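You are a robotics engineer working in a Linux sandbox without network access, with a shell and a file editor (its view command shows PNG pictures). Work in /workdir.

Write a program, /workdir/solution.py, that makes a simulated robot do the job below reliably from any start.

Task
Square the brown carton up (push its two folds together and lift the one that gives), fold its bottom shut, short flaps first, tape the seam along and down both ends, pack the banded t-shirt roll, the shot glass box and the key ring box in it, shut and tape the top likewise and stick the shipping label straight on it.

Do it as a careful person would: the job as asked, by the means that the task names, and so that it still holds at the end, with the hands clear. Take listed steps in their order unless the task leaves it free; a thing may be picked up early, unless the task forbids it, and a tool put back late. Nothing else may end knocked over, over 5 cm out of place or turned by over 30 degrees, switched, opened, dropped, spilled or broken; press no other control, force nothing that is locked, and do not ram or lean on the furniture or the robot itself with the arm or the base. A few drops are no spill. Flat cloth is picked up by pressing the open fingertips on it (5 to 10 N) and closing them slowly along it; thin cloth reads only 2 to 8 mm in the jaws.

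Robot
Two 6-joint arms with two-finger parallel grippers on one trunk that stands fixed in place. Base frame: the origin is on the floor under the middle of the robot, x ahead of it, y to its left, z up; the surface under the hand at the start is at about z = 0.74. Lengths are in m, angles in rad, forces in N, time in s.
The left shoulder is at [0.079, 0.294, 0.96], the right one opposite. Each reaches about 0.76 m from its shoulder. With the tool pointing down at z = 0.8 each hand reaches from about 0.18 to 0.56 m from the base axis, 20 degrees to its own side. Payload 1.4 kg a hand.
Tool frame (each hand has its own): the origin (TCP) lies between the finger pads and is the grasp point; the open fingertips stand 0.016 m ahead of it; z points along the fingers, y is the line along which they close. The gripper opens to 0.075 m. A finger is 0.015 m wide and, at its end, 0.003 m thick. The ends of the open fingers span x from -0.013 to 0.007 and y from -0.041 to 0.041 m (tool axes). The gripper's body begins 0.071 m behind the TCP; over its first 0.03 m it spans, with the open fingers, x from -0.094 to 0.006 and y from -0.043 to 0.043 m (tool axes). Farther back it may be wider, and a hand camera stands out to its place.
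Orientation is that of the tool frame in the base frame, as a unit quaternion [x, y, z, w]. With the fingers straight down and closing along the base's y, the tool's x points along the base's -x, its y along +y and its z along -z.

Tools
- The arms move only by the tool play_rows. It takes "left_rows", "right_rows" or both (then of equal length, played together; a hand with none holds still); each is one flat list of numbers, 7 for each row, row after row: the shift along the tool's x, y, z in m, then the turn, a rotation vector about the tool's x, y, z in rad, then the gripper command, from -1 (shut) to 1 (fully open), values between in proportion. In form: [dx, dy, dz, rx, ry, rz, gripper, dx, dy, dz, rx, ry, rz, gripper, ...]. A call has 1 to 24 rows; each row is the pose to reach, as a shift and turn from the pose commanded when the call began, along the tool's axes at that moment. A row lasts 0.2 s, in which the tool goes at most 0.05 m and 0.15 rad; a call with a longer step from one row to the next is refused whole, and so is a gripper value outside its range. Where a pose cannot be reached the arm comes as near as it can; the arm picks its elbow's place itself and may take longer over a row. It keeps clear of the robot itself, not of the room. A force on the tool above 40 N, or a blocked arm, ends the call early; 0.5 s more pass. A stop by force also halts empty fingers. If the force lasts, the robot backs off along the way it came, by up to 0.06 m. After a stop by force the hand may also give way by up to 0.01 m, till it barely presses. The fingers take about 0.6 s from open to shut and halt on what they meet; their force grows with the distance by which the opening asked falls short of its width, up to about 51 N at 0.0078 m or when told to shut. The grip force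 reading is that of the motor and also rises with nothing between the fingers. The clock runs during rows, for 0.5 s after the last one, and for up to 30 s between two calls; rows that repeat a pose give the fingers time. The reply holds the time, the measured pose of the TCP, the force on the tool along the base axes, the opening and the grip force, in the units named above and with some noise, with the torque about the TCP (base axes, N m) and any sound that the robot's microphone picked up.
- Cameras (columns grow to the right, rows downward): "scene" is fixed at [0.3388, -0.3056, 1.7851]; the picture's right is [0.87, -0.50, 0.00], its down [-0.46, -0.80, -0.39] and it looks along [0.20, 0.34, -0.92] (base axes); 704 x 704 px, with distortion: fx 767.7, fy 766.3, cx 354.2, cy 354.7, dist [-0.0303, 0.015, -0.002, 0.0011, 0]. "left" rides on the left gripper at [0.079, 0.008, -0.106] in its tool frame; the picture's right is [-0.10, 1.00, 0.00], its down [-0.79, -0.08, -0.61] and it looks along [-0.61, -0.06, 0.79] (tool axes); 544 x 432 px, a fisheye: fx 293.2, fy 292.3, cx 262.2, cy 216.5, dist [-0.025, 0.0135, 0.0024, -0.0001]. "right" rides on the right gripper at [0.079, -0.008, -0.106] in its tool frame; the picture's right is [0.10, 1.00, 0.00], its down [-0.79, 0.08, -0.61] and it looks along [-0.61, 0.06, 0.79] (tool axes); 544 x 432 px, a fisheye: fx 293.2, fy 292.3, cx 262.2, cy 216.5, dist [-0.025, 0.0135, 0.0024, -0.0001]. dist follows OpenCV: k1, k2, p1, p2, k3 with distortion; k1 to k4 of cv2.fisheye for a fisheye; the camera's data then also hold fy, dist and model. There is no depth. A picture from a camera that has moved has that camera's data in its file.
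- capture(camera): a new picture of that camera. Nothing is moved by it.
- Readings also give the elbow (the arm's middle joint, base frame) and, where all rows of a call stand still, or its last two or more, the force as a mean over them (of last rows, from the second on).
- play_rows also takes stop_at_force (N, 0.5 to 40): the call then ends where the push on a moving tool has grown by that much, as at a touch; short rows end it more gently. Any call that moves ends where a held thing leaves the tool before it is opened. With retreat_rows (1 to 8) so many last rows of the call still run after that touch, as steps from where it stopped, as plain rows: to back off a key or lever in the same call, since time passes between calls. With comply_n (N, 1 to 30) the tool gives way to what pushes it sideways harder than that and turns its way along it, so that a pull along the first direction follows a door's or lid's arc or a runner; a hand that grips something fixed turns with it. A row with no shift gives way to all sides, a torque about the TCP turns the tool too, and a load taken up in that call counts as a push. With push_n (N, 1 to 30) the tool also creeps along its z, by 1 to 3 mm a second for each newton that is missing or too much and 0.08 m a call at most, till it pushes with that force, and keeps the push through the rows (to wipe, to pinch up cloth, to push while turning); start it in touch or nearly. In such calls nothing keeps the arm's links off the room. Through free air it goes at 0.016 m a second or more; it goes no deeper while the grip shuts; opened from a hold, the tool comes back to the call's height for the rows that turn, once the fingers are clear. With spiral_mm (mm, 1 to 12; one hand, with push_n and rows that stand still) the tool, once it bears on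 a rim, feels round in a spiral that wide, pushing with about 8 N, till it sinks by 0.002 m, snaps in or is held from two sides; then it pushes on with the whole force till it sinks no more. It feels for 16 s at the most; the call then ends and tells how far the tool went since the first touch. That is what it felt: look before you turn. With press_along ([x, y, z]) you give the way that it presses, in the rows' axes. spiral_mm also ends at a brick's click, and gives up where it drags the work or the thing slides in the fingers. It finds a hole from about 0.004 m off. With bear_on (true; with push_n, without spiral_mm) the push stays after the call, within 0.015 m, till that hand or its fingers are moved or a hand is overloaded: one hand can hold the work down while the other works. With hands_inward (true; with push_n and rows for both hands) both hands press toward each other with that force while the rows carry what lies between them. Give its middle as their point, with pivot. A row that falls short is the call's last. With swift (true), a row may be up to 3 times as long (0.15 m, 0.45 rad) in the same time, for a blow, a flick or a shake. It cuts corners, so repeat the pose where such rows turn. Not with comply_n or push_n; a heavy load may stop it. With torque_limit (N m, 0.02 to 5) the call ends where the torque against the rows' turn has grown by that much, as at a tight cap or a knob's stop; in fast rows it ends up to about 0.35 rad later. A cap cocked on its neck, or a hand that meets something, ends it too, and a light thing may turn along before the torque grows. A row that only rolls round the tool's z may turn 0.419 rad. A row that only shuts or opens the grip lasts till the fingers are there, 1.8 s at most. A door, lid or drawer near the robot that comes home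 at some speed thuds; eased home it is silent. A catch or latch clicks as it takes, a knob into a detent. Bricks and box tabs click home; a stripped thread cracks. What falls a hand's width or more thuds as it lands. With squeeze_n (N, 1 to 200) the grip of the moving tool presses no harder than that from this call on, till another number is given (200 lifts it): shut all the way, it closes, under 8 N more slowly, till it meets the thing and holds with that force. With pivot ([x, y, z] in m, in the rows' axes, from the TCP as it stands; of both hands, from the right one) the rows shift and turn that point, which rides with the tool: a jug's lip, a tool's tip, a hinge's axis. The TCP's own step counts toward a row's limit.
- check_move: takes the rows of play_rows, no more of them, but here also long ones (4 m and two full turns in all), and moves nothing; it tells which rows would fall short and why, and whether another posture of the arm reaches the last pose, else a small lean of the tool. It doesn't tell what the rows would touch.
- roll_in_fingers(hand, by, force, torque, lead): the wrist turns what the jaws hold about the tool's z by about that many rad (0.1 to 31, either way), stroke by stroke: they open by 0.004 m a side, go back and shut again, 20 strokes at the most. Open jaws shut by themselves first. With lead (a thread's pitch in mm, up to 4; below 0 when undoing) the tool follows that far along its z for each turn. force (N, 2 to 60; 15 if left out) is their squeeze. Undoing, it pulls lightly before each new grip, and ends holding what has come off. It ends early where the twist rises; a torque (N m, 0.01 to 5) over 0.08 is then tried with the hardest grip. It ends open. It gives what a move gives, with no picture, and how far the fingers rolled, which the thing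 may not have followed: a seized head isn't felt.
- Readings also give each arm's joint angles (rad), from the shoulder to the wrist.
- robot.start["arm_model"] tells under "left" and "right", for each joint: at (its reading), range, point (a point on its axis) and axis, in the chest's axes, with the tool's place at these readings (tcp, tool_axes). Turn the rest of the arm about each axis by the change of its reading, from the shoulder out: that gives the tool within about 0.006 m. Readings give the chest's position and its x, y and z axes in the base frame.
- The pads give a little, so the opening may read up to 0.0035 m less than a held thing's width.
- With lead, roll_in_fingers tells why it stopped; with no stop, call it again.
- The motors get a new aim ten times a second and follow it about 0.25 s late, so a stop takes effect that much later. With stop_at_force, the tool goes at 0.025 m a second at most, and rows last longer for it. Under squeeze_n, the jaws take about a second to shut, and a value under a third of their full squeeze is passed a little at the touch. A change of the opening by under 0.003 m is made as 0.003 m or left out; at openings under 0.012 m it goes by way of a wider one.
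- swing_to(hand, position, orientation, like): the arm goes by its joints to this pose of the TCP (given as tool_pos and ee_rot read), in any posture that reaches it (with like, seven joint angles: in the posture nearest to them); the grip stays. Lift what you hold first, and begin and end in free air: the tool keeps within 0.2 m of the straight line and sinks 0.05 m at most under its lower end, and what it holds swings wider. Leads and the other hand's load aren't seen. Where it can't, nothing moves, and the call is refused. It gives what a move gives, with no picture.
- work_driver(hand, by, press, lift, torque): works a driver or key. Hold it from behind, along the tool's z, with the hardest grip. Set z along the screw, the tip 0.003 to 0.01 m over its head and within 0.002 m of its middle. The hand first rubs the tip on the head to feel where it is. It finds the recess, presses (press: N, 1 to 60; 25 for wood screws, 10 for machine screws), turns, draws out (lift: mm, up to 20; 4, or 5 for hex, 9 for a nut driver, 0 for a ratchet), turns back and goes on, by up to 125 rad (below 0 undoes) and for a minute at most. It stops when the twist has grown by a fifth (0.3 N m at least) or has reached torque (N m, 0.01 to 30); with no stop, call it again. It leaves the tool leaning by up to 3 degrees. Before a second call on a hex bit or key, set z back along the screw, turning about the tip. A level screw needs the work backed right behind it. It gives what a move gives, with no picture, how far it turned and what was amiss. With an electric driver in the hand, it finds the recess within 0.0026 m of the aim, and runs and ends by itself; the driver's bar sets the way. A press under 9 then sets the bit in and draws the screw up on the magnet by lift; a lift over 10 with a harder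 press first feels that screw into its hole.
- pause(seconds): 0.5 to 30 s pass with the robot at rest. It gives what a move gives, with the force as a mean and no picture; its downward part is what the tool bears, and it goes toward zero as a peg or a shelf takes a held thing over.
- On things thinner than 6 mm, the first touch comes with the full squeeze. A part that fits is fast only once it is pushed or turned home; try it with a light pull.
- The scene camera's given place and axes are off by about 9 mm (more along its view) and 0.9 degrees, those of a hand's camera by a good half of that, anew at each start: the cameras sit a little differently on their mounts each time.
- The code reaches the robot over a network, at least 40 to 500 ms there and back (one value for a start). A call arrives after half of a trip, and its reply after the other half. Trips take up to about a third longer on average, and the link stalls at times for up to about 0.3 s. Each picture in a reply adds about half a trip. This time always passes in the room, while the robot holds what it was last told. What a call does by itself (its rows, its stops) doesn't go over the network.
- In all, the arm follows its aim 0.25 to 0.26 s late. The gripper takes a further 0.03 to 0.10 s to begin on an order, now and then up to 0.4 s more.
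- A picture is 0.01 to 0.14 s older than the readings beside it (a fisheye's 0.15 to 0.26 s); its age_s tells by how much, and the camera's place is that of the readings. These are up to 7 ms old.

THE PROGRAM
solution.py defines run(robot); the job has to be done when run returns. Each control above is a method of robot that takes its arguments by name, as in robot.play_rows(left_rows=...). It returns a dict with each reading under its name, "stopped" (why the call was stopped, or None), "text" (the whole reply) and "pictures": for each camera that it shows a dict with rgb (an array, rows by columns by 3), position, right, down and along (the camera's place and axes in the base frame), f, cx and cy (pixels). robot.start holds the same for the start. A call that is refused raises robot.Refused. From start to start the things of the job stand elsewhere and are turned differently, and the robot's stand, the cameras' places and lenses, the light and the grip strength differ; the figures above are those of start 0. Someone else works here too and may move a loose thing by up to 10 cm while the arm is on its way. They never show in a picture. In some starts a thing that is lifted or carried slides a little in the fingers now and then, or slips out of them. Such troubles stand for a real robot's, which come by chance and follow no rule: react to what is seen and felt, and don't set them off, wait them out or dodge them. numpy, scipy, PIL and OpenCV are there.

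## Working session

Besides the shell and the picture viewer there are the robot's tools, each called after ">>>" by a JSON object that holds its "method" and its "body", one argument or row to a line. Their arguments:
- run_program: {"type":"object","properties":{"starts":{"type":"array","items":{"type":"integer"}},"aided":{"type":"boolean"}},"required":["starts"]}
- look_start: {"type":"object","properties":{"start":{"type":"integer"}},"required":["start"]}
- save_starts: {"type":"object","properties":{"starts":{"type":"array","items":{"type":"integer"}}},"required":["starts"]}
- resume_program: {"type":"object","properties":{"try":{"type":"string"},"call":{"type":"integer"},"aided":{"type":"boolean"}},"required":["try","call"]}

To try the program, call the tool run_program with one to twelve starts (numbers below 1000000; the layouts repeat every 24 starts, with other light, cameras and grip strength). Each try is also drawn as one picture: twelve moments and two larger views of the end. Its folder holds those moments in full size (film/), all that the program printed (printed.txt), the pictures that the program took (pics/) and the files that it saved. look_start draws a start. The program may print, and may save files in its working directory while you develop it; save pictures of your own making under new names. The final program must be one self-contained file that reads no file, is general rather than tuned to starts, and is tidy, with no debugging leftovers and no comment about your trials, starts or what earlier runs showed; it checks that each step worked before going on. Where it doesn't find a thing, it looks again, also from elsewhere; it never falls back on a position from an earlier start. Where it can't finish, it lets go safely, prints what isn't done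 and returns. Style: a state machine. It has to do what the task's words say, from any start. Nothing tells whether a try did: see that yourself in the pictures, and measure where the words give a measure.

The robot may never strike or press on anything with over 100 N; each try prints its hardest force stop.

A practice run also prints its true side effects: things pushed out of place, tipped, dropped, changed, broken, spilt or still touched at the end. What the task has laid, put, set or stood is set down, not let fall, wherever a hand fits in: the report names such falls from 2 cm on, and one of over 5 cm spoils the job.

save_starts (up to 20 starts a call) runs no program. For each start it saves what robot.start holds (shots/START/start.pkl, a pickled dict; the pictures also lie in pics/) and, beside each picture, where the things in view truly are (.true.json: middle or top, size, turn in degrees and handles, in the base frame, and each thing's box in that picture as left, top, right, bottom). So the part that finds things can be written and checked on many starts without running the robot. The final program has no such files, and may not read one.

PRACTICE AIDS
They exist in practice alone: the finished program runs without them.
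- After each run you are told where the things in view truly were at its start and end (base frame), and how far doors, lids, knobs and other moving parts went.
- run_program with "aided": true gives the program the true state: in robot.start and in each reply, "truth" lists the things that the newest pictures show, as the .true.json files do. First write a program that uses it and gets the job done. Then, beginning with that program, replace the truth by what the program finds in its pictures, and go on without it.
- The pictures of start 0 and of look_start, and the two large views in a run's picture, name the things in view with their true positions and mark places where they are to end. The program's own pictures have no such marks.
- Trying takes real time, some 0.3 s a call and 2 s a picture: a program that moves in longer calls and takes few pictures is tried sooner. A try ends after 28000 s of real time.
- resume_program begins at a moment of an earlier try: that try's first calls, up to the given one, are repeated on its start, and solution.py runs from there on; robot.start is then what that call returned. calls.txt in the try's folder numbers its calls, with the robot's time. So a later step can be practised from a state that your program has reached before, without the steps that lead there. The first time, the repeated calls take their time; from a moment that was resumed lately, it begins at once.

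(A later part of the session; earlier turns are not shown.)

```bash
cd /workdir; cat src/8_job.py
```

```text
# ---------------------------------------------------------------------------------------------------- poses for steps

# Joint angles at which a hand's camera sees the table from many sides.
CALIBRATION_POSTURES = np.array([(-0.1, -0.8, 2.3, 0.7, 1.4, -1.3), (1.2, 0.6, 1.6, 1.0, 2.2, -1.2), (1.1, 0.6, 1.8, 0.7, 2.7, -0.7),
                                 (0.7, 0.4, 1.3, 1.0, 2.0, 1.0), (0.6, 0.6, 1.5, 0.8, 1.2, 1.4), (0.1, 0.0, 2.7, -0.6, 0.7, 1.1),
                                 (0.0, 0.5, 1.8, 1.2, 0.8, 1.5), (-0.5, 0.8, 1.4, 1.3, 0.8, 0.5)])
LATCH_SPOT, TAPE_SPOT = (0.37, 0.06, 73), (0.43, 0.012, 23)
FLATS = [lying(*spot, FLAT_SHEAR) for spot in grid(np.arange(0.42, 0.471, 0.01), np.arange(-0.04, 0.121, 0.02), range(60, 86, 5))]
CARTON_AREA = [box(level(x, y, TABLE, yaw), [-0.11, -0.08, 0], [0.11, 0.08, 0.25]) for x, y, yaw in (LATCH_SPOT, TAPE_SPOT, (0.36, 0.04, 5))]
SPADE_JAWS, HOLD_JAWS = 0.05, 0.07

# The carton's way while it is turned over: the place and yaw of the axis, the turn about it and the left hand's slope.
ROLL_WAY = np.array([(0.40, -0.03, 0.94, 20, 0, 10), (0.38, -0.03, 0.99, 16, 45, 3), (0.37, -0.01, 1.02, 12, 90, 3),
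                     (0.39, 0.02, 0.98, 4, 135, -14), (0.37, 0.04, 0.91, 5, 180, -20), (0.36, 0.04, 0.835, 5, 180, -33)])


def top_grip(height, lean=0, flip=0, tilt=0, along=0.0):
    """The grip on a good from above, across its width, in the good's frame."""
    return pose([along, 0, height], rot(UP, flip) @ rot(X, tilt) @ rot(Y, lean) @ DOWN)


def packing_grip(good, flip):
    return top_grip(good.grip_height, 7, flip) @ pose([0.008, 0, 0])


def carry_grip(lean):
    """The grip on the gun's handle that reaches it wherever it lies, in the gun's frame."""
    return pose([0.03, 0, -0.004], axes_zx([sin(lean), 0, -cos(lean)], -X))


def crease_frame(carton):
    """The frame on the table under the crease that the right wall turns about: x to the far end, y to the left fold."""
    crease = apply(carton.frame, [-HALF_LONG + HALF_WIDE * sin(carton.shear), 0, 0])
    return level(crease[0], crease[1], TABLE, yaw_of(carton.frame) - 90)


def pin_pose(C, x, z, lean=22):
    """The shut left fingers at the near edge of the lowest flap."""
    return C @ tip([x, 0.11, z], axes_zx([sin(lean), 0, -cos(lean)], Y))


def spade_pose(C, angle, radius=None, along=-0.07):
    """The right hand's lower finger under the right wall, when that has risen by the angle."""
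    radius = radius or max(0.136 - 0.0004 * angle, 0.128)
    place = [along, -radius * cos(angle) - 0.002 * sin(angle), 0.001 + radius * sin(angle)]
    axes = rot(UP, max(-15 - yaw_of(C), 0) * cos(angle / 2) ** 2) @ axes_zx([0, 1.4, -1], -X)
    return C @ tip(place, axes, FINGERTIP - np.sign(axes[2, 1]) * SPADE_JAWS / 2 * Y)


def pinch_pose(flap, along, lean, flip, depth=0.062, askew=0):
    """The pinch on a flap's free edge."""
    return flap @ pose([along, 0, depth], rot(X, askew) @ axes_zy([sin(lean), 0, -cos(lean)], flip * Y))


def on_flap(carton, k, angle, along, radius=0.058, off=0.004):
    """The place just outside a flap that is folded in by the angle."""
    return apply(carton.flap(k, angle), [along, -off, radius])


def flap_push(carton, k, angle, force):
    """A push that folds a flap, kept steep so that it does not shove the carton away."""
    return force * (0.6 * cos(angle) * carton.hinge(k)[:3, 1] - UP)


def hold_pose(S, place, across, pitch):
    """The open right fingers astride the seam, in the frame S of the carton's top."""
    axes = axes_zx([cos(across) * cos(pitch), sin(across) * cos(pitch), -sin(pitch)], -heading(across))
    return S @ tip(place, axes, FINGERTIP + 0.007 * X)


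def label_spot(carton):
    """The frame in which the label is to lie: along the carton's top, a little beside the seam."""
    return raised(carton.frame, HALF_HIGH) @ pose([0, 0.022, 0])


def wiper_pose(S, s, y, z=0.0):
    return S @ tip([s, y, z], axes_zx([-0.1, -0.7, -1], Y))


def nip_pose(L, place, pitch, askew, flip, jaws=0.0):
    """The tip of the lower finger at a place in a label's frame, with the jaws one above the other."""
    return L @ tip(place, rot(Y, pitch) @ axes_zy(heading(askew), flip * UP), FINGERTIP - flip * jaws / 2 * Y)


# ------------------------------------------------------------------------------------------------------------ taping

class Stroke:
    """One stroke of the tape gun, whose roller finds the carton's top, walls and edges by feel.

    The roller's places are given in the frame S of the carton's top: s along the seam, z above the top, y beside the seam."""

    WAY_IN = ((-0.03, 0.045, 85, 0.11), (-0.075, 0.035, 94, 0.052), (-0.125, 0.027, 94, 0.025, 5), (-0.141, 0, 94, 0.012, 5))
    ROUND_EDGE = ((0, -0.007), (0, -0.002), (0, 0.001), (0, 0.004), (0, 0.007), (0.001, 0.009), (0.002, 0.011), (0.004, 0.012),
                  (0.006, 0.014), (0.009, 0.015), (0.012, 0.016), (0.013, 0.017), (0.013, 0.017))

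    def __init__(self, arm, eyes, S):
        self.arm, self.eyes, self.S, self.along = arm, eyes, S, S[:3, 0]
        self.grip, self.sounds, self.top, self.near_wall = raised(arm.held.grip, 0.004), arm.rig.sounds, 0.0, None

    def pose(self, s, z, slope, y=0.0, lean=0):
        """The hand's pose with the gun's handle raised by the slope and leaning to +y."""
        x_axis, y_axis = -X * cos(slope) - UP * sin(slope), -X * sin(slope) + UP * cos(slope)
        axes = rot(X, -lean) @ np.column_stack([x_axis, y_axis, np.cross(x_axis, y_axis)])
        return self.S @ tip([s, y, self.top + z], axes, ROLLER) @ self.grip

    def move(self, places, push=None, **pace):
        self.arm.move([self.pose(*place) for place in places], push, **pace)

    def roller(self):
        s, _, z = apply(inv(self.S) @ self.arm.at @ inv(self.grip), ROLLER)
        return s, z - self.top

    def check_grip(self):
        seen = gun_grip(self.eyes.hand(self.arm), self.arm.at)
        if np.linalg.norm(apply(self.grip @ inv(seen), ROLLER) - ROLLER) > 0.006:
            self.grip = seen

    def expect(self, rips, on_top=False):
        """Makes sure that tape has been heard to come off the roll, and has not snapped."""
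        note("roller", 1000 * np.array(self.roller()), self.sounds.count("rip"))
        if on_top and abs(self.roller()[1] - ROLLER_RADIUS) > 0.008:
            raise Trouble("the roller does not run on the carton")
        if "snap" in self.sounds or self.sounds.count("rip") < rips:
            raise Trouble("the tape does not take hold")

    def up_near_end(self):
        self.check_grip()
        self.move([self.WAY_IN[1], (-0.075, 0.006, 94, 0.052)], [ORIGIN, -4 * UP], step=0.006, hold=2)
        self.top = self.roller()[1] - ROLLER_RADIUS
        note("top", self.top)
        # The hanging gun strains the wrist. So the way down ends with a small rise and the push with a lean, which let friction bear a part.
        beside_wall = [(-0.141, z, 94, -0.004, 5) for z in (-0.044, -0.044, -0.04, -0.036)]
        self.move([*self.WAY_IN[1:], *beside_wall], ORIGIN, step=0.02)
        self.check_grip()
        self.sounds.clear()
        push = 4 * self.along
        self.move([(-0.11, -0.036, 94, -0.004, 5)] * 5, [push] * 3 + [push + lean * self.S[:3, 1] for lean in (0.6, 1.2)], step=0.006, hold=1)
        check("wall", self.S)
        self.expect(0)
        wall = self.near_wall = self.roller()[0]
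        for higher in (0, 0.006):
            edge = [(wall + s, z + higher, 94, 0, 5) for s, z in self.ROUND_EDGE]
            self.move([*edge, (wall + 0.021, ROLLER_RADIUS, 95, 0, 4)], [push + 0.5 * UP, *[2.5 * self.along] * (len(edge) - 1), -5.5 * UP], step=0.006)
            note("  edge", 1000 * (self.roller() - np.array([wall, 0])))
            if self.roller()[1] > 0.005:
                break
        else:
            raise Trouble("the roller does not get over the edge")
        self.move([(wall + 0.055, ROLLER_RADIUS, 98)], step=0.008)
        check("top", self.S)
        self.expect(3, on_top=True)

    def along_seam(self):
        self.check_grip()
        self.move([(0.0, ROLLER_RADIUS, 90), (0.06, ROLLER_RADIUS + 0.005, 50)], step=0.01, turn=3.5)
        check("mid", self.S)
        self.expect(6, on_top=True)

    def down_far_end(self):
        self.check_grip()
        self.move([(self.near_wall + 0.195, ROLLER_RADIUS + 0.007, 42)], step=0.01, turn=3.5)
        z = self.roller()[1]
        for s in self.near_wall + np.arange(0.2, 0.28, 0.005):
            self.move([(s, z, 42)])
            if self.roller()[1] < z - 0.005:
                break
        note("far edge", s - self.near_wall)
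        self.move([(self.roller()[0], z - 0.025, 42)], -5 * self.along, step=0.005)
        wall, laid = self.roller()[0], self.sounds.count("rip")
        self.move([(wall, z - 0.012, 42)], step=0.005)
        self.move([(wall, z - 0.03, 42), (wall, z - 0.054, 42)], -5 * self.along - 1.5 * UP, step=0.006)
        check("down", self.S)
        self.expect(laid + 1)
        z = self.roller()[1]
        self.move([(wall + 0.01, z, 45), (wall + 0.045, z + 0.01, 55), (wall + 0.035, 0.05, 60)], ORIGIN, step=0.012)
        note("sounds", Counter(self.sounds))

    def withdraw(self):
        """After a setback: takes the gun off the wall or top that it is at, and up above the carton."""
        s, z = self.roller()
        if self.arm.opening < HANDLE_WIDTH / 2:
            return
        if s < -0.09:
            self.move([(-0.141, min(z, 0), 94, 0.012, 5), *self.WAY_IN[::-1]], ORIGIN, step=0.02)
        else:
            off = moved(self.arm.at, max(0.15 - s, 0) * (z < 0 < s - 0.09) * self.along)
            self.arm.move([off, raised(off, 0.05 - z)], ORIGIN, step=0.015)


# --------------------------------------------------------------------------------------------------------------- job

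class Job(Bench):
    """The state machine. Each state looks at how things stand, does one step, checks it and names the next state."""

    TRIES = 4
    STEPS = ("square the carton up", "fold and tape the bottom", "pack the goods", "fold and tape the top",
             "put the tape gun back", "stick the label on")
    AFTER_SETBACK = {"prise": "place_flat", "square_up": "place_flat", "stand_up": "place_flat", "fold_short": "close", "latch": "close",
                     "shut_long": "close", "tape": "close"}

    def __init__(self, robot):
        super().__init__(robot)
        self.state, self.steps_done, self.setbacks = "calibrate", 0, Counter()
        self.gun_home = self.gun_stand = self.opening_area = None
        self.to_park, self.to_pack = list(GOODS), list(GOODS)

    def run(self):
        while self.state:
            try:
                self.step()
            except Trouble as trouble:
                print(f"{self.state}: {trouble}")
                self.let_go()
                key = (self.state, self.steps_done, len(self.to_park), len(self.to_pack))
                self.setbacks[key] += 1
                if self.setbacks[key] >= self.TRIES:
                    print("Not done: " + "; ".join(self.STEPS[self.steps_done:]))
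                    return
                self.state = self.AFTER_SETBACK.get(self.state, self.state)

    def step(self):
        if self.left.held or self.right.held:
            raise Trouble("a hand is not free")
        self.state = getattr(self, self.state)()

    def calibrate(self):
        """Works out how far the arms and cameras are off, from how the hands' cameras see the things on the table."""
        for arm in self.arms:
            self.rest(arm, 55)
        scene, hand_views = self.eyes.scene(), []
        places = {name: T for name in LOOKS if (T := find_thing(scene, name)) is not None}
        if flat := find_flat(scene):
            places[CARTON] = level(*flat.frame[:3, 3], yaw_of(flat.frame))
        for arm in self.arms:
            for T in Links(arm.side).forward(CALIBRATION_POSTURES)[0]:
                self.travel(arm, T, 0.0, 0.015)
                arm.move(T, hold=1)
                view = self.eyes.hand(arm)
                hand_views.append((arm.side, arm.read, view))
            self.rest(arm, 55)
        marks, after = landmarks(scene, places), self.eyes.scene()
        unmoved = [(middle, look) for middle, look in marks if look.likeness(after, look.points + middle * [1, 1, 0]) > 0.85]
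        if len(unmoved) < max(len(marks) - 2, 5):
            raise Trouble("the things have moved meanwhile")
        self.eyes.calibration = calibrated(scene, unmoved, hand_views)
        for arm in self.arms:
            arm.adopt(self.eyes.calibration.links[arm.side])
        return "survey"

    def survey(self):
        """Finds all things, maps the clutter, and picks the places for opening the carton and for the tape gun."""
        for arm in self.arms:
            self.rest(arm, 55)
        table, view = grid(np.linspace(0.22, 0.72, 11), np.linspace(-0.42, 0.52, 19), [TABLE + 0.02]), self.eyes.scene()
        carton, places = find_flat(view) or self.search(CARTON, find_flat, table[np.abs(table[:, 1] - 0.05) < 0.2]), {}
        for name in LOOKS:
            places[name] = find_thing(view, name)
            if places[name] is None:
                side = 1 if name == GUN or (name in GOODS and GOODS[name].hand == "left") else -1
                places[name] = self.search(name, lambda other: find_thing(other, name), table[side * table[:, 1] > 0])
        self.carton, self.places, self.gun_home = carton, places, places[GUN]
        corners = ((self.left, 0.55, 0.44), (self.left, 0.3, 0.36), (self.right, 0.3, -0.36))
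        self.clutter = clutter_map([view, *(self.peer(arm, np.array([x, y, TABLE])) for arm, x, y in corners)], self.room().boxes)
        grips = [[TAPE_GRIP], [carry_grip(lean) for lean in (15, 25, 35)]]
        spots = grid(np.arange(0.34, 0.59, 0.015), np.arange(0.15, 0.37, 0.015), np.arange(50, 101, 10))
        self.gun_stand = self.free_spot(GUN, spots, level(0.47, 0.26, GUN_HEIGHT, 70), self.left, grips, Room(CARTON_AREA, self.clutter))
        flat = max(FLATS, key=lambda flat: self.opening_room(flat, self.room(CARTON, *GOODS)))
        self.opening_area = [flat.boxes()[0], box(crease_frame(flat), [-0.09, -0.27, 0], [0.05, 0, 0.02])]
        return "park"

    def park(self):
        """Moves the next good out of the area that the carton and the gun need."""
        if not self.to_park:
            return "place_flat"
        name = self.to_park[0]
        good = GOODS[name]
        arm, tool, packing = getattr(self, good.hand), hand_balls(jaws_for(name)), [packing_grip(good, flip) for flip in (0, 180)]
        room = Room(self.room(name).boxes + CARTON_AREA + self.opening_area + thing_boxes(GUN, self.gun_stand), self.clutter)

        def grip_for(place):
            def poses(*option):
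                return [backed(place @ top_grip(good.grip_height, *option), back) for back in (0, 0.065)]

            options = itertools.product(range(-50, 51, 10), (0, 180), (0, -10, 10, -18, 18), (0, -0.022, 0.022))
            return top_grip(good.grip_height, *choose(arm, poses, options, self.room(name), tool,
< truncated lines 286-513 >
...here:
            way = [raised(pinch_pose(here.at(blend(here.frame, there.frame, t)).flap(k), *grip), 0.004) for t in (0.25, 0.5, 0.75, 1)]
            arm.move(way, step=0.02, turn=4.5)
            arm.settle(way[-1])
            self.carton = there
        if angle is not None:
            arm.move([pinch_pose(there.flap(k, a), *grip) for a in np.linspace(now, angle, 9)[1:]], hold=2)
            last = max(now, angle / 2)
            arm.move([pinch_pose(there.flap(k, a), *grip) for a in np.linspace(angle, last, 4)[1:]])
        arm.grip(0.04)
        arm.move(backed(pinch_pose(there.flap(k, last), *grip), 0.05))
        self.carton = there.folded(k, last)
        self.find_carton()

    def fold_short(self):
        """Breaks the creases of the short flaps and sweeps both in past square, so that they stay half shut."""
        for k in SHORT_FLAPS:
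            if self.carton.flaps[k] < 15:
                self.fold(self.left, k, LATCH_SPOT, 50)
        if not self.at_spot(LATCH_SPOT):
            self.fold(self.right, 3, LATCH_SPOT)
        carton = self.carton
        if min(carton.flaps[k] for k in SHORT_FLAPS) < 12:
            raise Trouble("a short flap's crease has not given")

        def fingers(arm, angles):
            s, k = arm.side, 0 if arm is self.left else 2
            axes = [rot(X, -7.5 - 2.5 * s) @ axes_zx([-s * sin(22 - 0.07 * a), 0, -cos(22 - 0.07 * a)], Y) for a in angles]
            return [tip(on_flap(carton, k, a, 0.025 * s), carton.frame[:3, :3] @ R) for a, R in zip(angles, axes)]

        for arm in self.arms:
            self.travel(arm, fingers(arm, [5])[0], 0.0, 0.012)
        self.rig.go({arm: fingers(arm, range(10, 106, 5)) for arm in self.arms}, hold=2)
        check("swept")
        self.rig.go({arm: fingers(arm, range(95, 34, -10)) for arm in self.arms})
        self.carton = carton.folded(0, 53).folded(2, 53)
        if min(self.find_carton().flaps[k] for k in SHORT_FLAPS) < 40:
            raise Trouble("a short flap has sprung back")
        return "latch"

    def latch(self):
        """Holds both short flaps down with the left fingers while the first long flap is folded over their edges."""
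        left, right, carton, F = self.left, self.right, self.carton, self.carton.frame

        def skid(height):
            return F @ tip([-0.058, -0.028, 0.047 + height], axes_zx([-cos(47), 0, -sin(47)], UP), FINGERTIP - 0.013 * X)

        def pinch(angle):
            return pinch_pose(carton.flap(1, angle), 0.085, -68, -1)

        def finger(angle):
            return tip(on_flap(carton, 1, angle, -0.04), F[:3, :3] @ axes_zx([-0.5, -0.6, -1], Y))

        self.rest(right)
        self.travel(left, skid(0.06), 0.0, 0.012)
        left.load = Load(point=np.array([-0.05, 0, -0.025]))
        left.move([skid(0.04), skid(0.02), skid(-0.008)], [ORIGIN, -3 * UP, -5 * UP], step=0.008)
        self.carton = carton.folded(0, 90).folded(2, 90)
        check("skid")
        now = carton.flaps[1]
        self.travel(right, raised(backed(pinch(now), 0.01), 0.035), 0.05, 0.012)
        right.move(pinch(now), step=0.02)
        if right.grip(0) < 0.0012:
            raise Trouble("the flap is not in the jaws")
        right.move([pinch(a) for a in np.linspace(now, 72, 12)[1:]], hold=2)
        self.carton = self.carton.folded(1, 70)
        check("bent")
        left.move(skid(0.075), ORIGIN, step=0.02)
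        left.load = Load()
        self.travel(left, raised(finger(70), 0.025), 0.0, 0.012)
        left.move([finger(72)] * 2, [ORIGIN, flap_push(carton, 1, 72, 5)], step=0.008)
        check("finger")
        right.grip(0.016)
        right.move(backed(pinch(72), 0.045), step=0.02)
        left.move([finger(80), finger(90)], [flap_push(carton, 1, 80, 6), -7 * UP], step=0.008, hold=2)
        check("pressed")
        left.move([finger(a) for a in (80, 60, 40, 25)], ORIGIN)
        self.carton = self.carton.folded(1, 40).folded(0, 86).folded(2, 86)
        if min(self.find_carton().flaps[k] for k in SHORT_FLAPS) < 75:
            raise Trouble("a short flap has not stayed under the long one")
        return "shut_long"

    def shut_long(self):
        """Folds both long flaps down and holds them with the right fingers astride the seam."""
        self.find(GUN)
        self.find_carton()
        if not self.at_spot(TAPE_SPOT):
            self.fold(self.right, 3, TAPE_SPOT)
        if self.carton.flaps[3] < (30 if self.to_pack else 22):
            self.fold(self.right, 3, TAPE_SPOT, 77 if self.to_pack else 65)
        left, right, carton, F = self.left, self.right, self.carton, self.carton.frame

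        def finger(angle):
            return tip(on_flap(carton, 1, angle, 0.055, 0.06), F[:3, :3] @ axes_zx([0.4, -0.9, -1], Y))

        def fork(angle):
            return hold_pose(F, apply(inv(F), on_flap(carton, 3, angle, 0.067, 0.056)) + heading(145) * HOLD_JAWS / 2, 55, 42)

        self.rest(right)
        self.travel(left, moved(finger(carton.flaps[1] - 15), 0.01 * F[:3, 1]), 0.0, 0.015)
        self.travel(right, raised(fork(carton.flaps[3] - 10), 0.04), HOLD_JAWS, 0.015)
        right.move(fork(carton.flaps[3] - 10), step=0.02)
        steps = (((38, 0), (30, 0)), ((50, 2), (40, 1.5)), ((60, 3), (46, 2.5)), ((75, 4.5), (46, 2.5)), ((90, 7), (46, 2.5)),
                 ((90, 7), (60, 3.5)), ((90, 7), (75, 4.5)), ((90, 7), (90, 7)))
        self.rig.go({left: [finger(a) for (a, _), _ in steps], right: [fork(a) for _, (a, _) in steps]}, step=0.006,
                    push={left: [flap_push(carton, 1, *step) for step, _ in steps], right: [flap_push(carton, 3, *step) for _, step in steps]})
        check("shut")
        self.rig.go({}, push={left: ORIGIN, right: -14 * UP})
        left.move(raised(finger(85), 0.05))
        self.carton = replace(carton, shear=0.0, flaps=(90.0,) * 4)
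        if min(self.find_carton([left], find_held_shut).flaps) < 75:
            raise Trouble("a long flap is not down")
        return "tape"

    def tape(self):
        """Lays one strip up the near end, along the seam and down the far end, while the right hand holds the carton."""
        left, right, S = self.left, self.right, raised(self.carton.frame, HALF_HIGH)
        self.pick_up(GUN, left, lambda place: TAPE_GRIP, [left])
        stroke, hold = Stroke(left, self.eyes, S), hold_pose(S, [-0.055, -0.005, 0], 45, 55)
        self.travel(left, stroke.pose(*Stroke.WAY_IN[0]))
        try:
            stroke.up_near_end()
            right.move([right.goal, raised(right.goal, 0.03)], ORIGIN, step=0.02)
            self.travel(right, hold_pose(S, [-0.07, -0.10, 0.03], 55, 45), margin=0.012)
            stroke.along_seam()
            self.travel(right, raised(hold, 0.025), margin=0.012)
            right.move([hold, hold], [ORIGIN, -14 * UP], step=0.008)
            stroke.down_far_end()
        except Trouble:
            stroke.withdraw()
            raise
        right.move([right.goal, raised(right.goal, 0.04)], ORIGIN, step=0.02)
        self.set_down(left, self.gun_stand)
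        carton = self.find_carton()
        note("taped", seam_taped(self.view, carton))
        if min(carton.flaps) < 80 or seam_taped(self.view, carton) < 0.85:
            raise Trouble("the tape does not cover the seam")
        self.steps_done += 1
        return "turn_over" if self.to_pack else "return_gun"

    def turn_over(self):
        """Clamps the carton between both hands above its middle and rolls it over onto its taped bottom."""
        if min(self.find_carton().flaps) < 75:
            return "pack"
        F = self.carton.frame

        def fingers(arm, stop, out=0.0):
            x, y, z, yaw, turn, slope = stop
            axes = rot(Y, turn - 7) @ axes_zy([0, -cos(slope), -sin(slope)], X) if arm is self.left else axes_zx([0.23, 0.82, -0.52], -X)
            return level(x, y, z, yaw) @ tip([0, arm.side * (HALF_WIDE + BOARD / 2 + out), 0], axes, FINGERTIP - 0.003 * X)

        def press(arm, stop):
            return -12 * arm.side * heading(stop[3] + 90) + 0.6 * UP

        first = np.array([*F[:2, 3], F[2, 3] - 0.042, yaw_of(F), 0, 30])
        stops = np.vstack([first, ROLL_WAY])
        stops = [a + t * (b - a) for a, b in zip(stops, stops[1:]) for t in (0.25, 0.5, 0.75, 1)]
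        for arm, jaws in zip(self.arms, (0.06, 0.0)):
            self.travel(arm, fingers(arm, first, 0.03), jaws)
        self.rig.go({arm: fingers(arm, first) for arm in self.arms}, step=0.01)
        self.rig.go({}, hold=2, push={arm: press(arm, first) for arm in self.arms})
        self.rig.go({arm: [fingers(arm, stop) for stop in stops] for arm in self.arms}, step=0.015, turn=5.7,
                    push={arm: [press(arm, stop) for stop in stops] for arm in self.arms})
        check("rolled")
        self.rig.go({}, push=dict.fromkeys(self.arms, ORIGIN))
        self.rig.go({arm: fingers(arm, stops[-1], 0.03) for arm in self.arms}, step=0.015)
        self.carton = self.carton.reversed().at(level(0.355, 0.04, TABLE + HALF_HIGH, 5))
        if min(self.find_carton().under) < 75:
            raise Trouble("the carton has not come over")
        return "pack"

    def pack(self):
        """Lays the roll along the right wall and stacks the two boxes along the left one."""
        if not self.to_pack:
            self.steps_done = 3
            return "close"
        name = self.to_pack[0]
        good = GOODS[name]
        arm = getattr(self, good.hand)
        self.find(name)
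        inside = level(*self.find_carton().frame[:2, 3], TABLE + 2 * BOARD, yaw_of(self.carton.frame))

        def grip_for(place):
            return max((packing_grip(good, flip) for flip in (0, 180)), key=lambda grip: arm.reach([place @ grip, raised(place @ grip, 0.07)]).min())

        self.rest(arm.other)
        self.pick_up(name, arm, grip_for)
        low = sum(other.size[2] for n, other in GOODS.items() if n not in self.to_pack and other.hand == good.hand) + good.grip_height + 0.003
        stops = ((0, 0, 0.225, -10, 15), (-0.02, 0.5, 0.13, 5, good.lean), (-0.02, 0.7, 0.09, 9, good.lean),
                 (-0.007, 0.85, 0.06, 8, good.lean), (-0.01, 1, 0, 7, good.lean))

        def way_in(steeper):
            return [inside @ pose([x, -arm.side * share * good.side, max(z, low)], rot(X, -arm.side * lean) @ rot(Y, pitch - steeper * (z > 0)) @ DOWN)
                    for x, share, z, pitch, lean in stops]

        way = way_in(*choose(arm, way_in, grid((0, 4, 8)), self.room(CARTON), hand_balls(0), lambda steeper: 0.02 * steeper))
        self.travel(arm, way[0], margin=0.015)
        arm.move(way[1:4], step=0.015)
        arm.move(way[4], step=0.01, hold=1)
        note("low", arm.at[:3, 3] - way[4][:3, 3])
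        arm.load = Load()
        arm.grip(arm.opening + 0.012)
        arm.held = None
        self.to_pack.pop(0)
        arm.move(way[3::-1], step=0.02)
        return "pack"

    def return_gun(self):
        self.move_gun(self.gun_home)
        self.steps_done = 5
        return "label"

    def label(self):
        """Peels the label off by its free end, lays it on the carton far end first, and holds it while the fingers slide out."""
        left, right, S = self.left, self.right, label_spot(self.find_carton())
        if label_error(self.view, S) is not None:
            return "wipe"
        L, goal = self.find(LABEL), S @ pose(-0.002 * X)
        end, free = np.array([-LABEL_LENGTH / 2 + 0.017, 0, 0]), LABEL_LENGTH - 0.017

        def nip_place(slope):
            chord = free - 0.002 * slope / 40
            return np.array([LABEL_LENGTH / 2 - chord * cos(slope), 0, chord * sin(slope)])

        def lay(slope, askew, flip, jaws=0.0):
            return nip_pose(goal, nip_place(slope), 24, askew, flip, jaws)

        def way_in(*option):
            return [backed(nip_pose(L, end, *option), back) for back in (0.04, 0)]

        holds = [hold for hold in itertools.product(range(-30, 41, 10), (1, -1))
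                 if right.reach([lay(40, *hold), moved(lay(4, *hold), -0.04 * goal[:3, 0])]).min() > 0.12]
        pitch, *hold = choose(right, way_in, [(pitch, *hold) for pitch in range(20, 56, 5) for hold in holds], self.room(LABEL), hand_balls(0.04),
                              lambda pitch, askew, _: 0.006 * abs(pitch - 25) + 0.004 * abs(askew))
        note("label", pitch, hold)
        (before, nip), flip = way_in(pitch, *hold), hold[1]
        self.rest(left, 20)
        self.travel(right, before, 0.04, 0.015)
        right.move(nip, step=0.01, hold=1)
        right.settle(nip)
        right.grip(0)
        right.move([moved(nip, L[:3, :3] @ shift) for shift in ([-0.003, 0, 0.025], [-0.01, 0, 0.06], [-0.03, 0, 0.12])], step=0.012)
        right.load = Load(np.array([[0, -flip * 0.005, 0.05, 0.035], [0, -flip * 0.02, 0.09, 0.035]]))
        self.travel(right, raised(lay(40, *hold), 0.025), margin=0.015)
        right.load, view = Load(), self.eyes.scene()
        error = label_error(view, goal @ pose(nip_place(40) + 0.025 * UP, rot(Y, 28)) @ pose(-end))
        if error is not None:
            goal = goal @ inv(level(0, error[1, 3], 0, yaw_of(error)))
        elif find_thing(view, LABEL, L) is not None:
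            raise Trouble("the label has stayed on its feeder")
        right.move(raised(lay(40, *hold), 0.015), step=0.015)
        right.move([raised(lay(40, *hold), -0.003)] + [lay(slope, *hold) for slope in (30, 20, 12, 4)], step=0.007)
        self.travel(left, wiper_pose(S, 0.015, 0, 0.03), 0.04, 0.015)
        left.move(wiper_pose(S, 0.015, 0), -6 * UP, step=0.01, hold=2)
        right.jaws = 0.012
        right.move(lay(4, *hold, 0.012), hold=3)
        out = moved(lay(4, *hold, 0.012), -0.04 * goal[:3, 0])
        right.move([out, raised(out, 0.03)], step=0.008)
        self.rest(right, 20)
        left.move(raised(left.goal, 0.012), ORIGIN, step=0.02)
        return "wipe"

    def wipe(self):
        """Wipes the label down from its middle outward."""
        left, S = self.left, label_spot(self.carton)
        self.rest(self.right, 20)
        self.travel(left, wiper_pose(S, 0, 0, 0.012), 0.04, 0.015)
        for y in (0, -0.024, 0.024):
            left.move(wiper_pose(S, 0, y, 0.012), step=0.02)
            left.move([wiper_pose(S, s, y) for s in (0, 0.032, -0.032)], -6 * UP, step=0.01)
            left.move(raised(left.goal, 0.012), ORIGIN, step=0.02)
        self.rest(left, 20)
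        return "inspect"

    def inspect(self):
        """Looks whether the label lies straight on the shut carton, with both hands clear."""
        S = label_spot(self.find_carton())
        error = self.search(LABEL, lambda view: label_error(view, S), apply(S, PRINT_LOOK.points[::50] * [1, 1, 0]))
        if abs(yaw_of(error)) > 5:
            print(f"The label is {abs(yaw_of(error)):.0f} degrees askew.")
        for arm in self.arms:
            self.rest(arm, 20)
        self.steps_done = 6
        return None


def run(robot):
    Job(robot).run()
```

```bash
cd /workdir; dev/build MAX_TROUBLES=6; cat dev/harness.py | head -120
```

```text
# =============================== DEV HARNESS ===============================
import json, time, pickle, base64, os, sys, traceback
np.set_printoptions(precision=3, suppress=True, linewidth=220)
RESUME, DRY, STOP_AT, USE_TRUTH, CHECKS = None, False, None, set(), True
_log = None
def note(*a):
    global _log
    if DRY: return print("   ", *a)
    _log = _log or open("log.txt", "a")
    print(*[round(x, 4) if isinstance(x, float) else x for x in a], file=_log, flush=True)
class Counted:
    def __init__(self, robot, n=0):
        self._r = robot; self.n = n; self.start = robot.start; self.Refused = robot.Refused; self.truth = {}; self.truth_list = []
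    def __getattr__(self, k):
        f = getattr(self._r, k)
        def call(**kw):
            self.n += 1
            out = f(**kw)
            if k == "capture":
                self.truth_list = out.get("truth") or []
                self.truth = {t["name"].replace("brown carton ", ""): t for t in self.truth_list}
            elif not DRY:
                for l in out["text"].split("\n"):
                    if l and not l.startswith(("time", "left_", "right_", "chest", "left joints", "right joints", "stops so far")): note("   >> #%d" % self.n, l[:130])
                with open("moves.txt", "a") as m:
                    for h in ("left", "right"):
                        if h + "_rows" in kw:
                            A = getattr(JOB, h); T = A.true_pose(pose(out[h + "_tool_pos"], Rotation.from_quat(out[h + "_ee_rot"]).as_matrix()))
                            print("#%d" % self.n, JOB.state, where().split(":")[0], h[0], len(kw[h + "_rows"]) // 7, "at", (1000 * T[:3, 3]).round().astype(int), "F", np.round(out[h + "_force"]).astype(int), "q", np.round(out[h + "_joint angles"], 2), "gap", out[h + "_finger_gap"], *strain(A, kw[h + "_rows"], out, T), file=m)
            return out
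        return call
def strain(A, rows, out, T):
    sent = A.sent @ pose(rows[-7:-4], Rotation.from_rotvec(rows[-4:-1]).as_matrix())
    e = 1000 * (Links(A.side).solve(sent)[0] - np.array(out[A.name + "_joint angles"])[[0, 1, 3, 4, 5, 6]]); d = 1000 * apart(sent, T)[0]
    return ("STRAIN", e.round().astype(int), round(d)) if np.abs(e).max() > 70 or d > 40 else ()
TRUE_NAME = {"t-shirt roll": "banded t-shirt roll", "shot glass box": "shot glass box", "key ring box": "key ring box", GUN: "red tape gun", LABEL: "shipping label"}
WALLS = ("left", "back", "right", "front")
def true_carton(T, guess=None):
    w = [T[n]["now"] for n in ("left wall", "right wall") if n in T] + [180 - T[n]["now"] for n in ("back wall",) if n in T]
    if not w and guess is None: return None
    def fit(shear):
        c = Carton(np.eye(4), shear); a, b = [], []
        for k, n in enumerate(WALLS):
            p = c.hinge(k)[:3, 3]
            for name, q, key in ((n + " top flap", p, "pivot"), (n + " bottom flap", p * [1, 1, -1], "pivot"), ("brown carton" if k == 3 else n + " wall", p * [1, 1, 0], "centre")):
                if name in T: a.append(q); b.append(T[name][key])
        a, b = np.array(a), np.array(b)
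        if len(a) < 3 or np.linalg.svd(a - a.mean(0))[1][1] < 0.02: return None
        R = Rotation.align_vectors(b - b.mean(0), a - a.mean(0))[0].as_matrix()
        return pose(b.mean(0) - R @ a.mean(0), R)
    if not w and not guess.standing: return None
    shear = w[0] - 90 if w else 0.0
    K = fit(shear)
    if K is None: return None
    c = Carton(K, shear, *[tuple(T.get("%s %s flap" % (n, e), {}).get("now", np.nan) for n in WALLS) for e in ("top", "bottom")])
    if guess is None: return c.reversed()
    half = lambda c: Carton(c.frame @ pose(axes=rot(UP, 180)), c.shear, c.flaps[2:] + c.flaps[:2], c.under[2:] + c.under[:2])
    c = min((c, half(c), c.reversed(), half(c.reversed())), key=lambda c: apart(c.frame, guess.frame)[1])
    fill = lambda a, b: tuple(float(y if np.isnan(x) else x) for x, y in zip(a, b))
    return replace(c, flaps=fill(c.flaps, guess.flaps), under=fill(c.under, guess.under))
def tidy_carton(c):
    if c is None: return None
    F = c.frame
    if c.standing: return c.at(level(*F[:3, 3], yaw_of(F)))
    return lying(*F[:2, 3], yaw_of(F), c.shear)
def true_thing(T, name, was=None):
    t = T.get(TRUE_NAME[name])
    if t is None: return None
    if name == GUN: return level(*t["handles"][0][:2], GUN_HEIGHT, t["yaw"])
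    if name == LABEL: return level(*t["centre"][:2], LABEL_HEIGHT, t["yaw"] + 90)
    yaw = t["yaw"] if was is None else yaw_of(was) + wrapped(t["yaw"] - yaw_of(was), 180)
    return level(*t["centre"][:2], TABLE, yaw)
def true_gun(T, nominal):
    t = T.get("red tape gun")
    if not t: return None
    h, c = np.array(t["handles"][0]), np.array(t["centre"])
    R = Rotation.align_vectors([unit(c - h)], [unit(nominal[:3, :3] @ [0.0935, 0.0175, 0])])[0].as_matrix()
    return pose(h, R @ nominal[:3, :3])
def show_carton(c):
    return "None" if c is None else "c %s yaw %.1f up %.2f shear %.0f flaps %s" % (c.frame[:3, 3], yaw_of(c.frame), c.frame[2, 2], c.shear, np.round(c.flaps))
def show_pose(T): return "None" if T is None else "%s yaw %.1f" % (T[:3, 3], yaw_of(T))
def versus(a, b):
    if isinstance(a, Carton): return "%s shear %.0f flaps %s" % (versus(a.frame, b.frame), a.shear - b.shear, np.round(np.subtract(a.flaps, b.flaps)))
    return "%s %.1f" % ((1000 * (a - b)[:3, 3]).round(1), wrapped(yaw_of(a) - yaw_of(b), 180))
def plain(x): return ("carton", x.frame, x.shear, x.flaps, x.under) if isinstance(x, Carton) else x
def record(kind, view, *args):
    if DRY: return
    with open("views.pkl", "ab") as f:
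        pickle.dump(dict(kind=kind, n=view.n, camera=view.name, state=JOB.state, done=JOB.steps_done, truth=view.truth_list, blockers=view.blockers,
                         correction=inv(view.given) @ view.pose, args=[plain(a) for a in args], at={a.name: a.at for a in JOB.arms}, read={a.name: a.read for a in JOB.arms},
                         opening={a.name: a.opening for a in JOB.arms}, held={a.name: a.held and tuple(a.held) for a in JOB.arms}, places=JOB.places, carton=plain(JOB.carton)), f)
def _tag(view, name):
    r = JOB.rig.robot; view.truth, view.truth_list, view.n, view.name = r.truth, r.truth_list, r.n, name
    record("view", view); return view
_scene, _wrist = Eyes.scene, Eyes.hand
Eyes.scene = lambda self: _tag(_scene(self), "scene")
Eyes.hand = lambda self, arm: _tag(_wrist(self, arm), arm.name)
_still = still_there
def still_there(view, name, place):
    record("still_there", view, name, place)
    spot, likeness = LOOKS[name].fit(view, (*place[:2, 3], yaw_of(place)), 0.4)
    note("  #%d %s still_there" % (view.n, view.name), name, round(likeness, 2), None if spot is None else ((spot - [*place[:2, 3], yaw_of(place)]) * [1000, 1000, 1]).round(1))
    return DRY or _still(view, name, place)
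_real = {n: globals().get(n) for n in ("find_flat", "find_carton", "find_held_shut", "find_thing", "gun_grip", "label_error")}
def _both(key, name, view, args, true, show):
    record(name, view, *args)
    found, t0 = None, time.process_time()
    if _real[name] and key not in USE_TRUTH: found = _real[name](view, *args)
    head = ["  #%d %s %s" % (view.n, view.name, name), *[a for a in args if isinstance(a, str)]]
    if key in USE_TRUTH:
        if not DRY: note(*head, "true:", show(true))
        return true
    note(*head, show(found), *(["| off", versus(found, true)] if true is not None and found is not None and not DRY else []), "(%.1fs)" % (time.process_time() - t0))
    return found
def find_flat(view, *a): return _both("flat", "find_flat", view, a, tidy_carton(true_carton(view.truth)), show_carton)
def find_carton(view, guess, *a): return _both("carton", "find_carton", view, (guess, *a), tidy_carton(true_carton(view.truth, guess)), show_carton)
def find_held_shut(view, guess): return guess if DRY else _both("carton", "find_held_shut", view, (guess,), tidy_carton(true_carton(view.truth, guess)), show_carton)
def find_thing(view, name, was=None, *a): return _both("thing", "find_thing", view, (name, was, *a), true_thing(view.truth, name, was), show_pose)
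```

>>> {"method": "run_program", "body": {
  "starts": [14,15,16,18,19,20,21,23,2,5,7,1],
  "aided": true
}}

```text
start 14: the program ran to its end; ended at 1356 s after 546 calls; force stops 0; side effects: none; picture: runs/103_start14/film.png
truly, at the start (base frame, m): banded t-shirt roll middle [0.453, 0.375, 0.76], turned 15.0 degrees; brown carton inside top [0.418, 0.173, 0.818], turned -88.0 degrees; shot glass box middle [0.525, -0.192, 0.762], turned -73.0 degrees; key ring box middle [0.381, -0.274, 0.753], turned 40.0 degrees; shipping label middle [0.641, -0.197, 0.815], turned -86.0 degrees; brown carton left bottom flap middle [0.377, 0.202, 0.748], turned to 0.0 degrees (shut 90.0, open 0.0); brown carton front bottom flap middle [0.374, 0.172, 0.742], turned to 0.0 degrees (shut 90.0, open 0.0); brown carton left wall middle [0.462, 0.205, 0.748], turned to 2.0 degrees (shut 90.0, open 0.0); silicone wrap middle [0.472, -0.398, 0.772], turned -90.0 degrees; silicone wrap middle [0.472, -0.315, 0.772], turned -90.0 degrees; brown carton back bottom flap middle [0.38, 0.022, 0.751], turned to 0.0 degrees (shut 90.0, open 0.0); brown carton left top flap middle [0.547, 0.208, 0.748], turned to 0.0 degrees (shut 90.0, open 0.0); brown carton front top flap middle [0.552, 0.178, 0.742], turned to 0.0 degrees (shut 90.0, open 0.0); brown carton right bottom flap middle [0.385, -0.008, 0.744], turned to -0.0 degrees (shut 90.0, open 0.0); brown carton back wall middle [0.468, 0.025, 0.751], turned to 178.0 degrees (shut 90.0, open 0.0); silicone wrap middle [0.555, -0.398, 0.772], turned -90.0 degrees
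truly, at the end (base frame, m): brown carton middle [0.393, 0.08, 0.792], turned 25.0 degrees; shipping label middle [0.415, 0.028, 0.845], turned -64.0 degrees; silicone wrap middle [0.472, -0.398, 0.772], turned -90.0 degrees; silicone wrap middle [0.472, -0.315, 0.772], turned -90.0 degrees; folded printed t-shirt middle [0.388, 0.566, 0.792], turned -90.0 degrees; folded printed t-shirt middle [0.394, 0.56, 0.771], turned -89.0 degrees; folded printed t-shirt middle [0.397, 0.564, 0.75], turned -91.0 degrees; silicone wrap middle [0.555, -0.398, 0.772], turned -90.0 degrees; silicone wrap middle [0.555, -0.315, 0.772], turned -90.0 degrees; oven rack middle [0.532, -0.54, 0.799], turned -90.0 degrees; brown carton front top flap middle [0.409, 0.045, 0.843], turned to 90.2 degrees (shut 90.0, open 0.0); white shot glass middle [0.467, -0.676, 0.78], turned -90.0 degrees; brown carton left top flap middle [0.364, -0.019, 0.839], turned to 89.9 degrees (shut 90.0, open 0.0); brown carton left wall middle [0.329, -0.035, 0.792], turned to 89.6 degrees (shut 90.0, open 0.0); brown carton back wall middle [0.458, -0.06, 0.792], turned to 90.4 degrees (shut 90.0, open 0.0); brown carton back top flap middle [0.442, -0.025, 0.843], turned to 90.1 degrees (shut 90.0, open 0.0)
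truly, parts that move: brown carton left bottom flap turns from 90 (shut) to 0 (open) degrees: 0 at the start, -2 to 97.6 on the way, 89.7 at the end; brown carton front bottom flap turns from 90 (shut) to 0 (open) degrees: 0 at the start, -5.1 to 90.3 on the way, 90 at the end; brown carton left wall turns from 90 (shut) to 0 (open) degrees: 2 at the start, 2 to 135 on the way, 89.6 at the end; brown carton back bottom flap turns from 90 (shut) to 0 (open) degrees: 0 at the start, -7.1 to 90.3 on the way, 89.9 at the end; brown carton left top flap turns from 90 (shut) to 0 (open) degrees: 0 at the start, 0 to 90.8 on the way, 89.9 at the end; brown carton front top flap turns from 90 (shut) to 0 (open) degrees: 0 at the start, -0.6 to 90.3 on the way, 90.2 at the end; brown carton right bottom flap turns from 90 (shut) to 0 (open) degrees: -0 at the start, -0.2 to 92.8 on the way, 89.7 at the end; brown carton back wall turns from 90 (shut) to 0 (open) degrees: 178 at the start, 45 to 178 on the way, 90.4 at the end

start 15: the program ran to its end; ended at 1300 s after 586 calls; force stops 0; side effects: none; picture: runs/103_start15/film.png
truly, at the start (base frame, m): brown carton middle [0.503, 0.026, 0.742], turned -90.0 degrees; banded t-shirt roll middle [0.332, 0.227, 0.76], turned -179.0 degrees; brown carton inside top [0.459, 0.026, 0.818], turned -90.0 degrees; shot glass box middle [0.433, -0.299, 0.762], turned -111.0 degrees; key ring box middle [0.256, -0.221, 0.753], turned -169.0 degrees; shipping label middle [0.619, -0.3, 0.815], turned -80.0 degrees; brown carton back bottom flap middle [0.414, -0.124, 0.751], turned to 0.0 degrees (shut 90.0, open 0.0); brown carton left bottom flap middle [0.419, 0.056, 0.748], turned to 0.0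 degrees (shut 90.0, open 0.0); brown carton front bottom flap middle [0.415, 0.026, 0.742], turned to 0.0 degrees (shut 90.0, open 0.0); brown carton back wall middle [0.502, -0.124, 0.751], turned to 178.0 degrees (shut 90.0, open 0.0); brown carton left wall middle [0.504, 0.056, 0.748], turned to 2.0 degrees (shut 90.0, open 0.0); silicone wrap middle [0.422, -0.415, 0.772], turned -90.0 degrees; silicone wrap middle [0.505, -0.415, 0.772], turned -90.0 degrees; brown carton back top flap middle [0.591, -0.125, 0.751], turned to 0.0 degrees (shut 90.0, open 0.0); brown carton left top flap middle [0.589, 0.055, 0.748], turned to 0.0 degrees (shut 90.0, open 0.0); silicone wrap middle [0.422, -0.498, 0.772], turned -90.0 degrees
truly, at the end (base frame, m): brown carton middle [0.387, 0.082, 0.792], turned 27.0 degrees; shipping label middle [0.413, 0.033, 0.845], turned -62.0 degrees; folded printed t-shirt middle [0.338, 0.466, 0.792], turned -90.0 degrees; folded printed t-shirt middle [0.344, 0.46, 0.771], turned -89.0 degrees; silicone wrap middle [0.422, -0.415, 0.772], turned -90.0 degrees; folded printed t-shirt middle [0.347, 0.464, 0.75], turned -91.0 degrees; silicone wrap middle [0.422, -0.498, 0.772], turned -90.0 degrees; silicone wrap middle [0.505, -0.415, 0.772], turned -90.0 degrees; silicone wrap middle [0.505, -0.498, 0.772], turned -90.0 degrees; brown carton front top flap middle [0.405, 0.048, 0.843], turned to 90.2 degrees (shut 90.0, open 0.0); brown carton left top flap middle [0.361, -0.017, 0.839], turned to 89.9 degrees (shut 90.0, open 0.0); brown carton left wall middle [0.327, -0.034, 0.792], turned to 89.5 degrees (shut 90.0, open 0.0); oven rack middle [0.482, -0.64, 0.799], turned -90.0 degrees; brown carton back top flap middle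 [0.441, -0.02, 0.843], turned to 90.1 degrees (shut 90.0, open 0.0); brown carton back wall middle [0.458, -0.054, 0.792], turned to 90.5 degrees (shut 90.0, open 0.0); label feeder middle [0.645, -0.295, 0.777], turned -80.0 degrees
truly, parts that move: brown carton back bottom flap turns from 90 (shut) to 0 (open) degrees: 0 at the start, -10.2 to 90.3 on the way, 90 at the end; brown carton left bottom flap turns from 90 (shut) to 0 (open) degrees: 0 at the start, 0 to 94.7 on the way, 89.8 at the end; brown carton front bottom flap turns from 90 (shut) to 0 (open) degrees: 0 at the start, -7.5 to 90.3 on the way, 90 at the end; brown carton back wall turns from 90 (shut) to 0 (open) degrees: 178 at the start, 45 to 178 on the way, 90.5 at the end; brown carton left wall turns from 90 (shut) to 0 (open) degrees: 2 at the start, 2 to 135 on the way, 89.5 at the end; brown carton back top flap turns from 90 (shut) to 0 (open) degrees: 0 at the start, -1.4 to 90.3 on the way, 90.1 at the end; brown carton left top flap turns from 90 (shut) to 0 (open) degrees: 0 at the start, -2.9 to 91.4 on the way, 89.9 at the end; brown carton front top flap turns from 90 (shut) to 0 (open) degrees: 0 at the start, -4.1 to 90.3 on the way, 90.2 at the end
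tape: the tape does not take hold

start 16: the program ran to its end; ended at 1119 s after 523 calls; force stops 0; side effects: none; picture: runs/103_start16/film.png
truly, at the start (base frame, m): banded t-shirt roll middle [0.351, 0.254, 0.76], turned -142.0 degrees; brown carton inside top [0.47, 0.09, 0.818], turned -86.0 degrees; shot glass box middle [0.503, -0.232, 0.762], turned -102.0 degrees; key ring box middle [0.281, -0.107, 0.753], turned -89.0 degrees; shipping label middle [0.648, -0.232, 0.815], turned -63.0 degrees; silicone wrap middle [0.422, -0.448, 0.772], turned -90.0 degrees; silicone wrap middle [0.422, -0.365, 0.772], turned -90.0 degrees; brown carton left bottom flap middle [0.427, 0.117, 0.748], turned to 0.0 degrees (shut 90.0, open 0.0); brown carton front bottom flap middle [0.426, 0.087, 0.742], turned to 0.0 degrees (shut 90.0, open 0.0); silicone wrap middle [0.505, -0.448, 0.772], turned -90.0 degrees; silicone wrap middle [0.505, -0.365, 0.772], turned -90.0 degrees; oven rack middle [0.482, -0.59, 0.799], turned -90.0 degrees; brown carton left wall middle [0.512, 0.123, 0.748], turned to 2.0 degrees (shut 90.0, open 0.0); brown carton back bottom flap middle [0.436, -0.063, 0.751], turned to 0.0 degrees (shut 90.0, open 0.0); white shot glass middle [0.417, -0.726, 0.78], turned -90.0 degrees; brown carton right bottom flap middle [0.442, -0.092, 0.744], turned to -0.0 degrees (shut 90.0, open 0.0)
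truly, at the end (base frame, m): brown carton middle [0.395, 0.085, 0.792], turned 24.0 degrees; shipping label middle [0.418, 0.036, 0.845], turned -65.0 degrees; folded printed t-shirt middle [0.338, 0.516, 0.792], turned -90.0 degrees; silicone wrap middle [0.422, -0.365, 0.772], turned -90.0 degrees; silicone wrap middle [0.422, -0.448, 0.772], turned -90.0 degrees; folded printed t-shirt middle [0.344, 0.51, 0.771], turned -89.0 degrees; folded printed t-shirt middle [0.347, 0.514, 0.75], turned -91.0 degrees; silicone wrap middle [0.505, -0.365, 0.772], turned -90.0 degrees; silicone wrap middle [0.505, -0.448, 0.772], turned -90.0 degrees; oven rack middle [0.482, -0.59, 0.799], turned -90.0 degrees; brown carton front top flap middle [0.411, 0.05, 0.843], turned to 90.2 degrees (shut 90.0, open 0.0); brown carton left top flap middle [0.364, -0.013, 0.839], turned to 89.9 degrees (shut 90.0, open 0.0); brown carton left wall middle [0.33, -0.029, 0.792], turned to 89.6 degrees (shut 90.0, open 0.0); brown carton back wall middle [0.459, -0.055, 0.792], turned to 90.4 degrees (shut 90.0, open 0.0); brown carton back top flap middle [0.443, -0.02, 0.843], turned to 90.1 degrees (shut 90.0, open 0.0); white shot glass middle [0.417, -0.726, 0.78], turned -90.0 degrees
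truly, parts that move: brown carton left bottom flap turns from 90 (shut) to 0 (open) degrees: 0 at the start, -1.3 to 96.9 on the way, 89.7 at the end; brown carton front bottom flap turns from 90 (shut) to 0 (open) degrees: 0 at the start, -6.4 to 90.3 on the way, 90 at the end; brown carton left wall turns from 90 (shut) to 0 (open) degrees: 2 at the start, 2 to 135 on the way, 89.6 at the end; brown carton back bottom flap turns from 90 (shut) to 0 (open) degrees: 0 at the start, -9.7 to 90.3 on the way, 90 at the end; brown carton right bottom flap turns from 90 (shut) to 0 (open) degrees: -0 at the start, -0.3 to 96.1 on the way, 89.7 at the end; brown carton back wall turns from 90 (shut) to 0 (open) degrees: 178 at the start, 45 to 178 on the way, 90.4 at the end; brown carton back top flap turns from 90 (shut) to 0 (open) degrees: 0 at the start, -1.9 to 90.3 on the way, 90.1 at the end; brown carton front top flap turns from 90 (shut) to 0 (open) degrees: 0 at the start, -1.4 to 90.3 on the way, 90.2 at the end

start 18: the program ran to its end; ended at 888 s after 424 calls; force stops 0; side effects: none; picture: runs/103_start18/film.png
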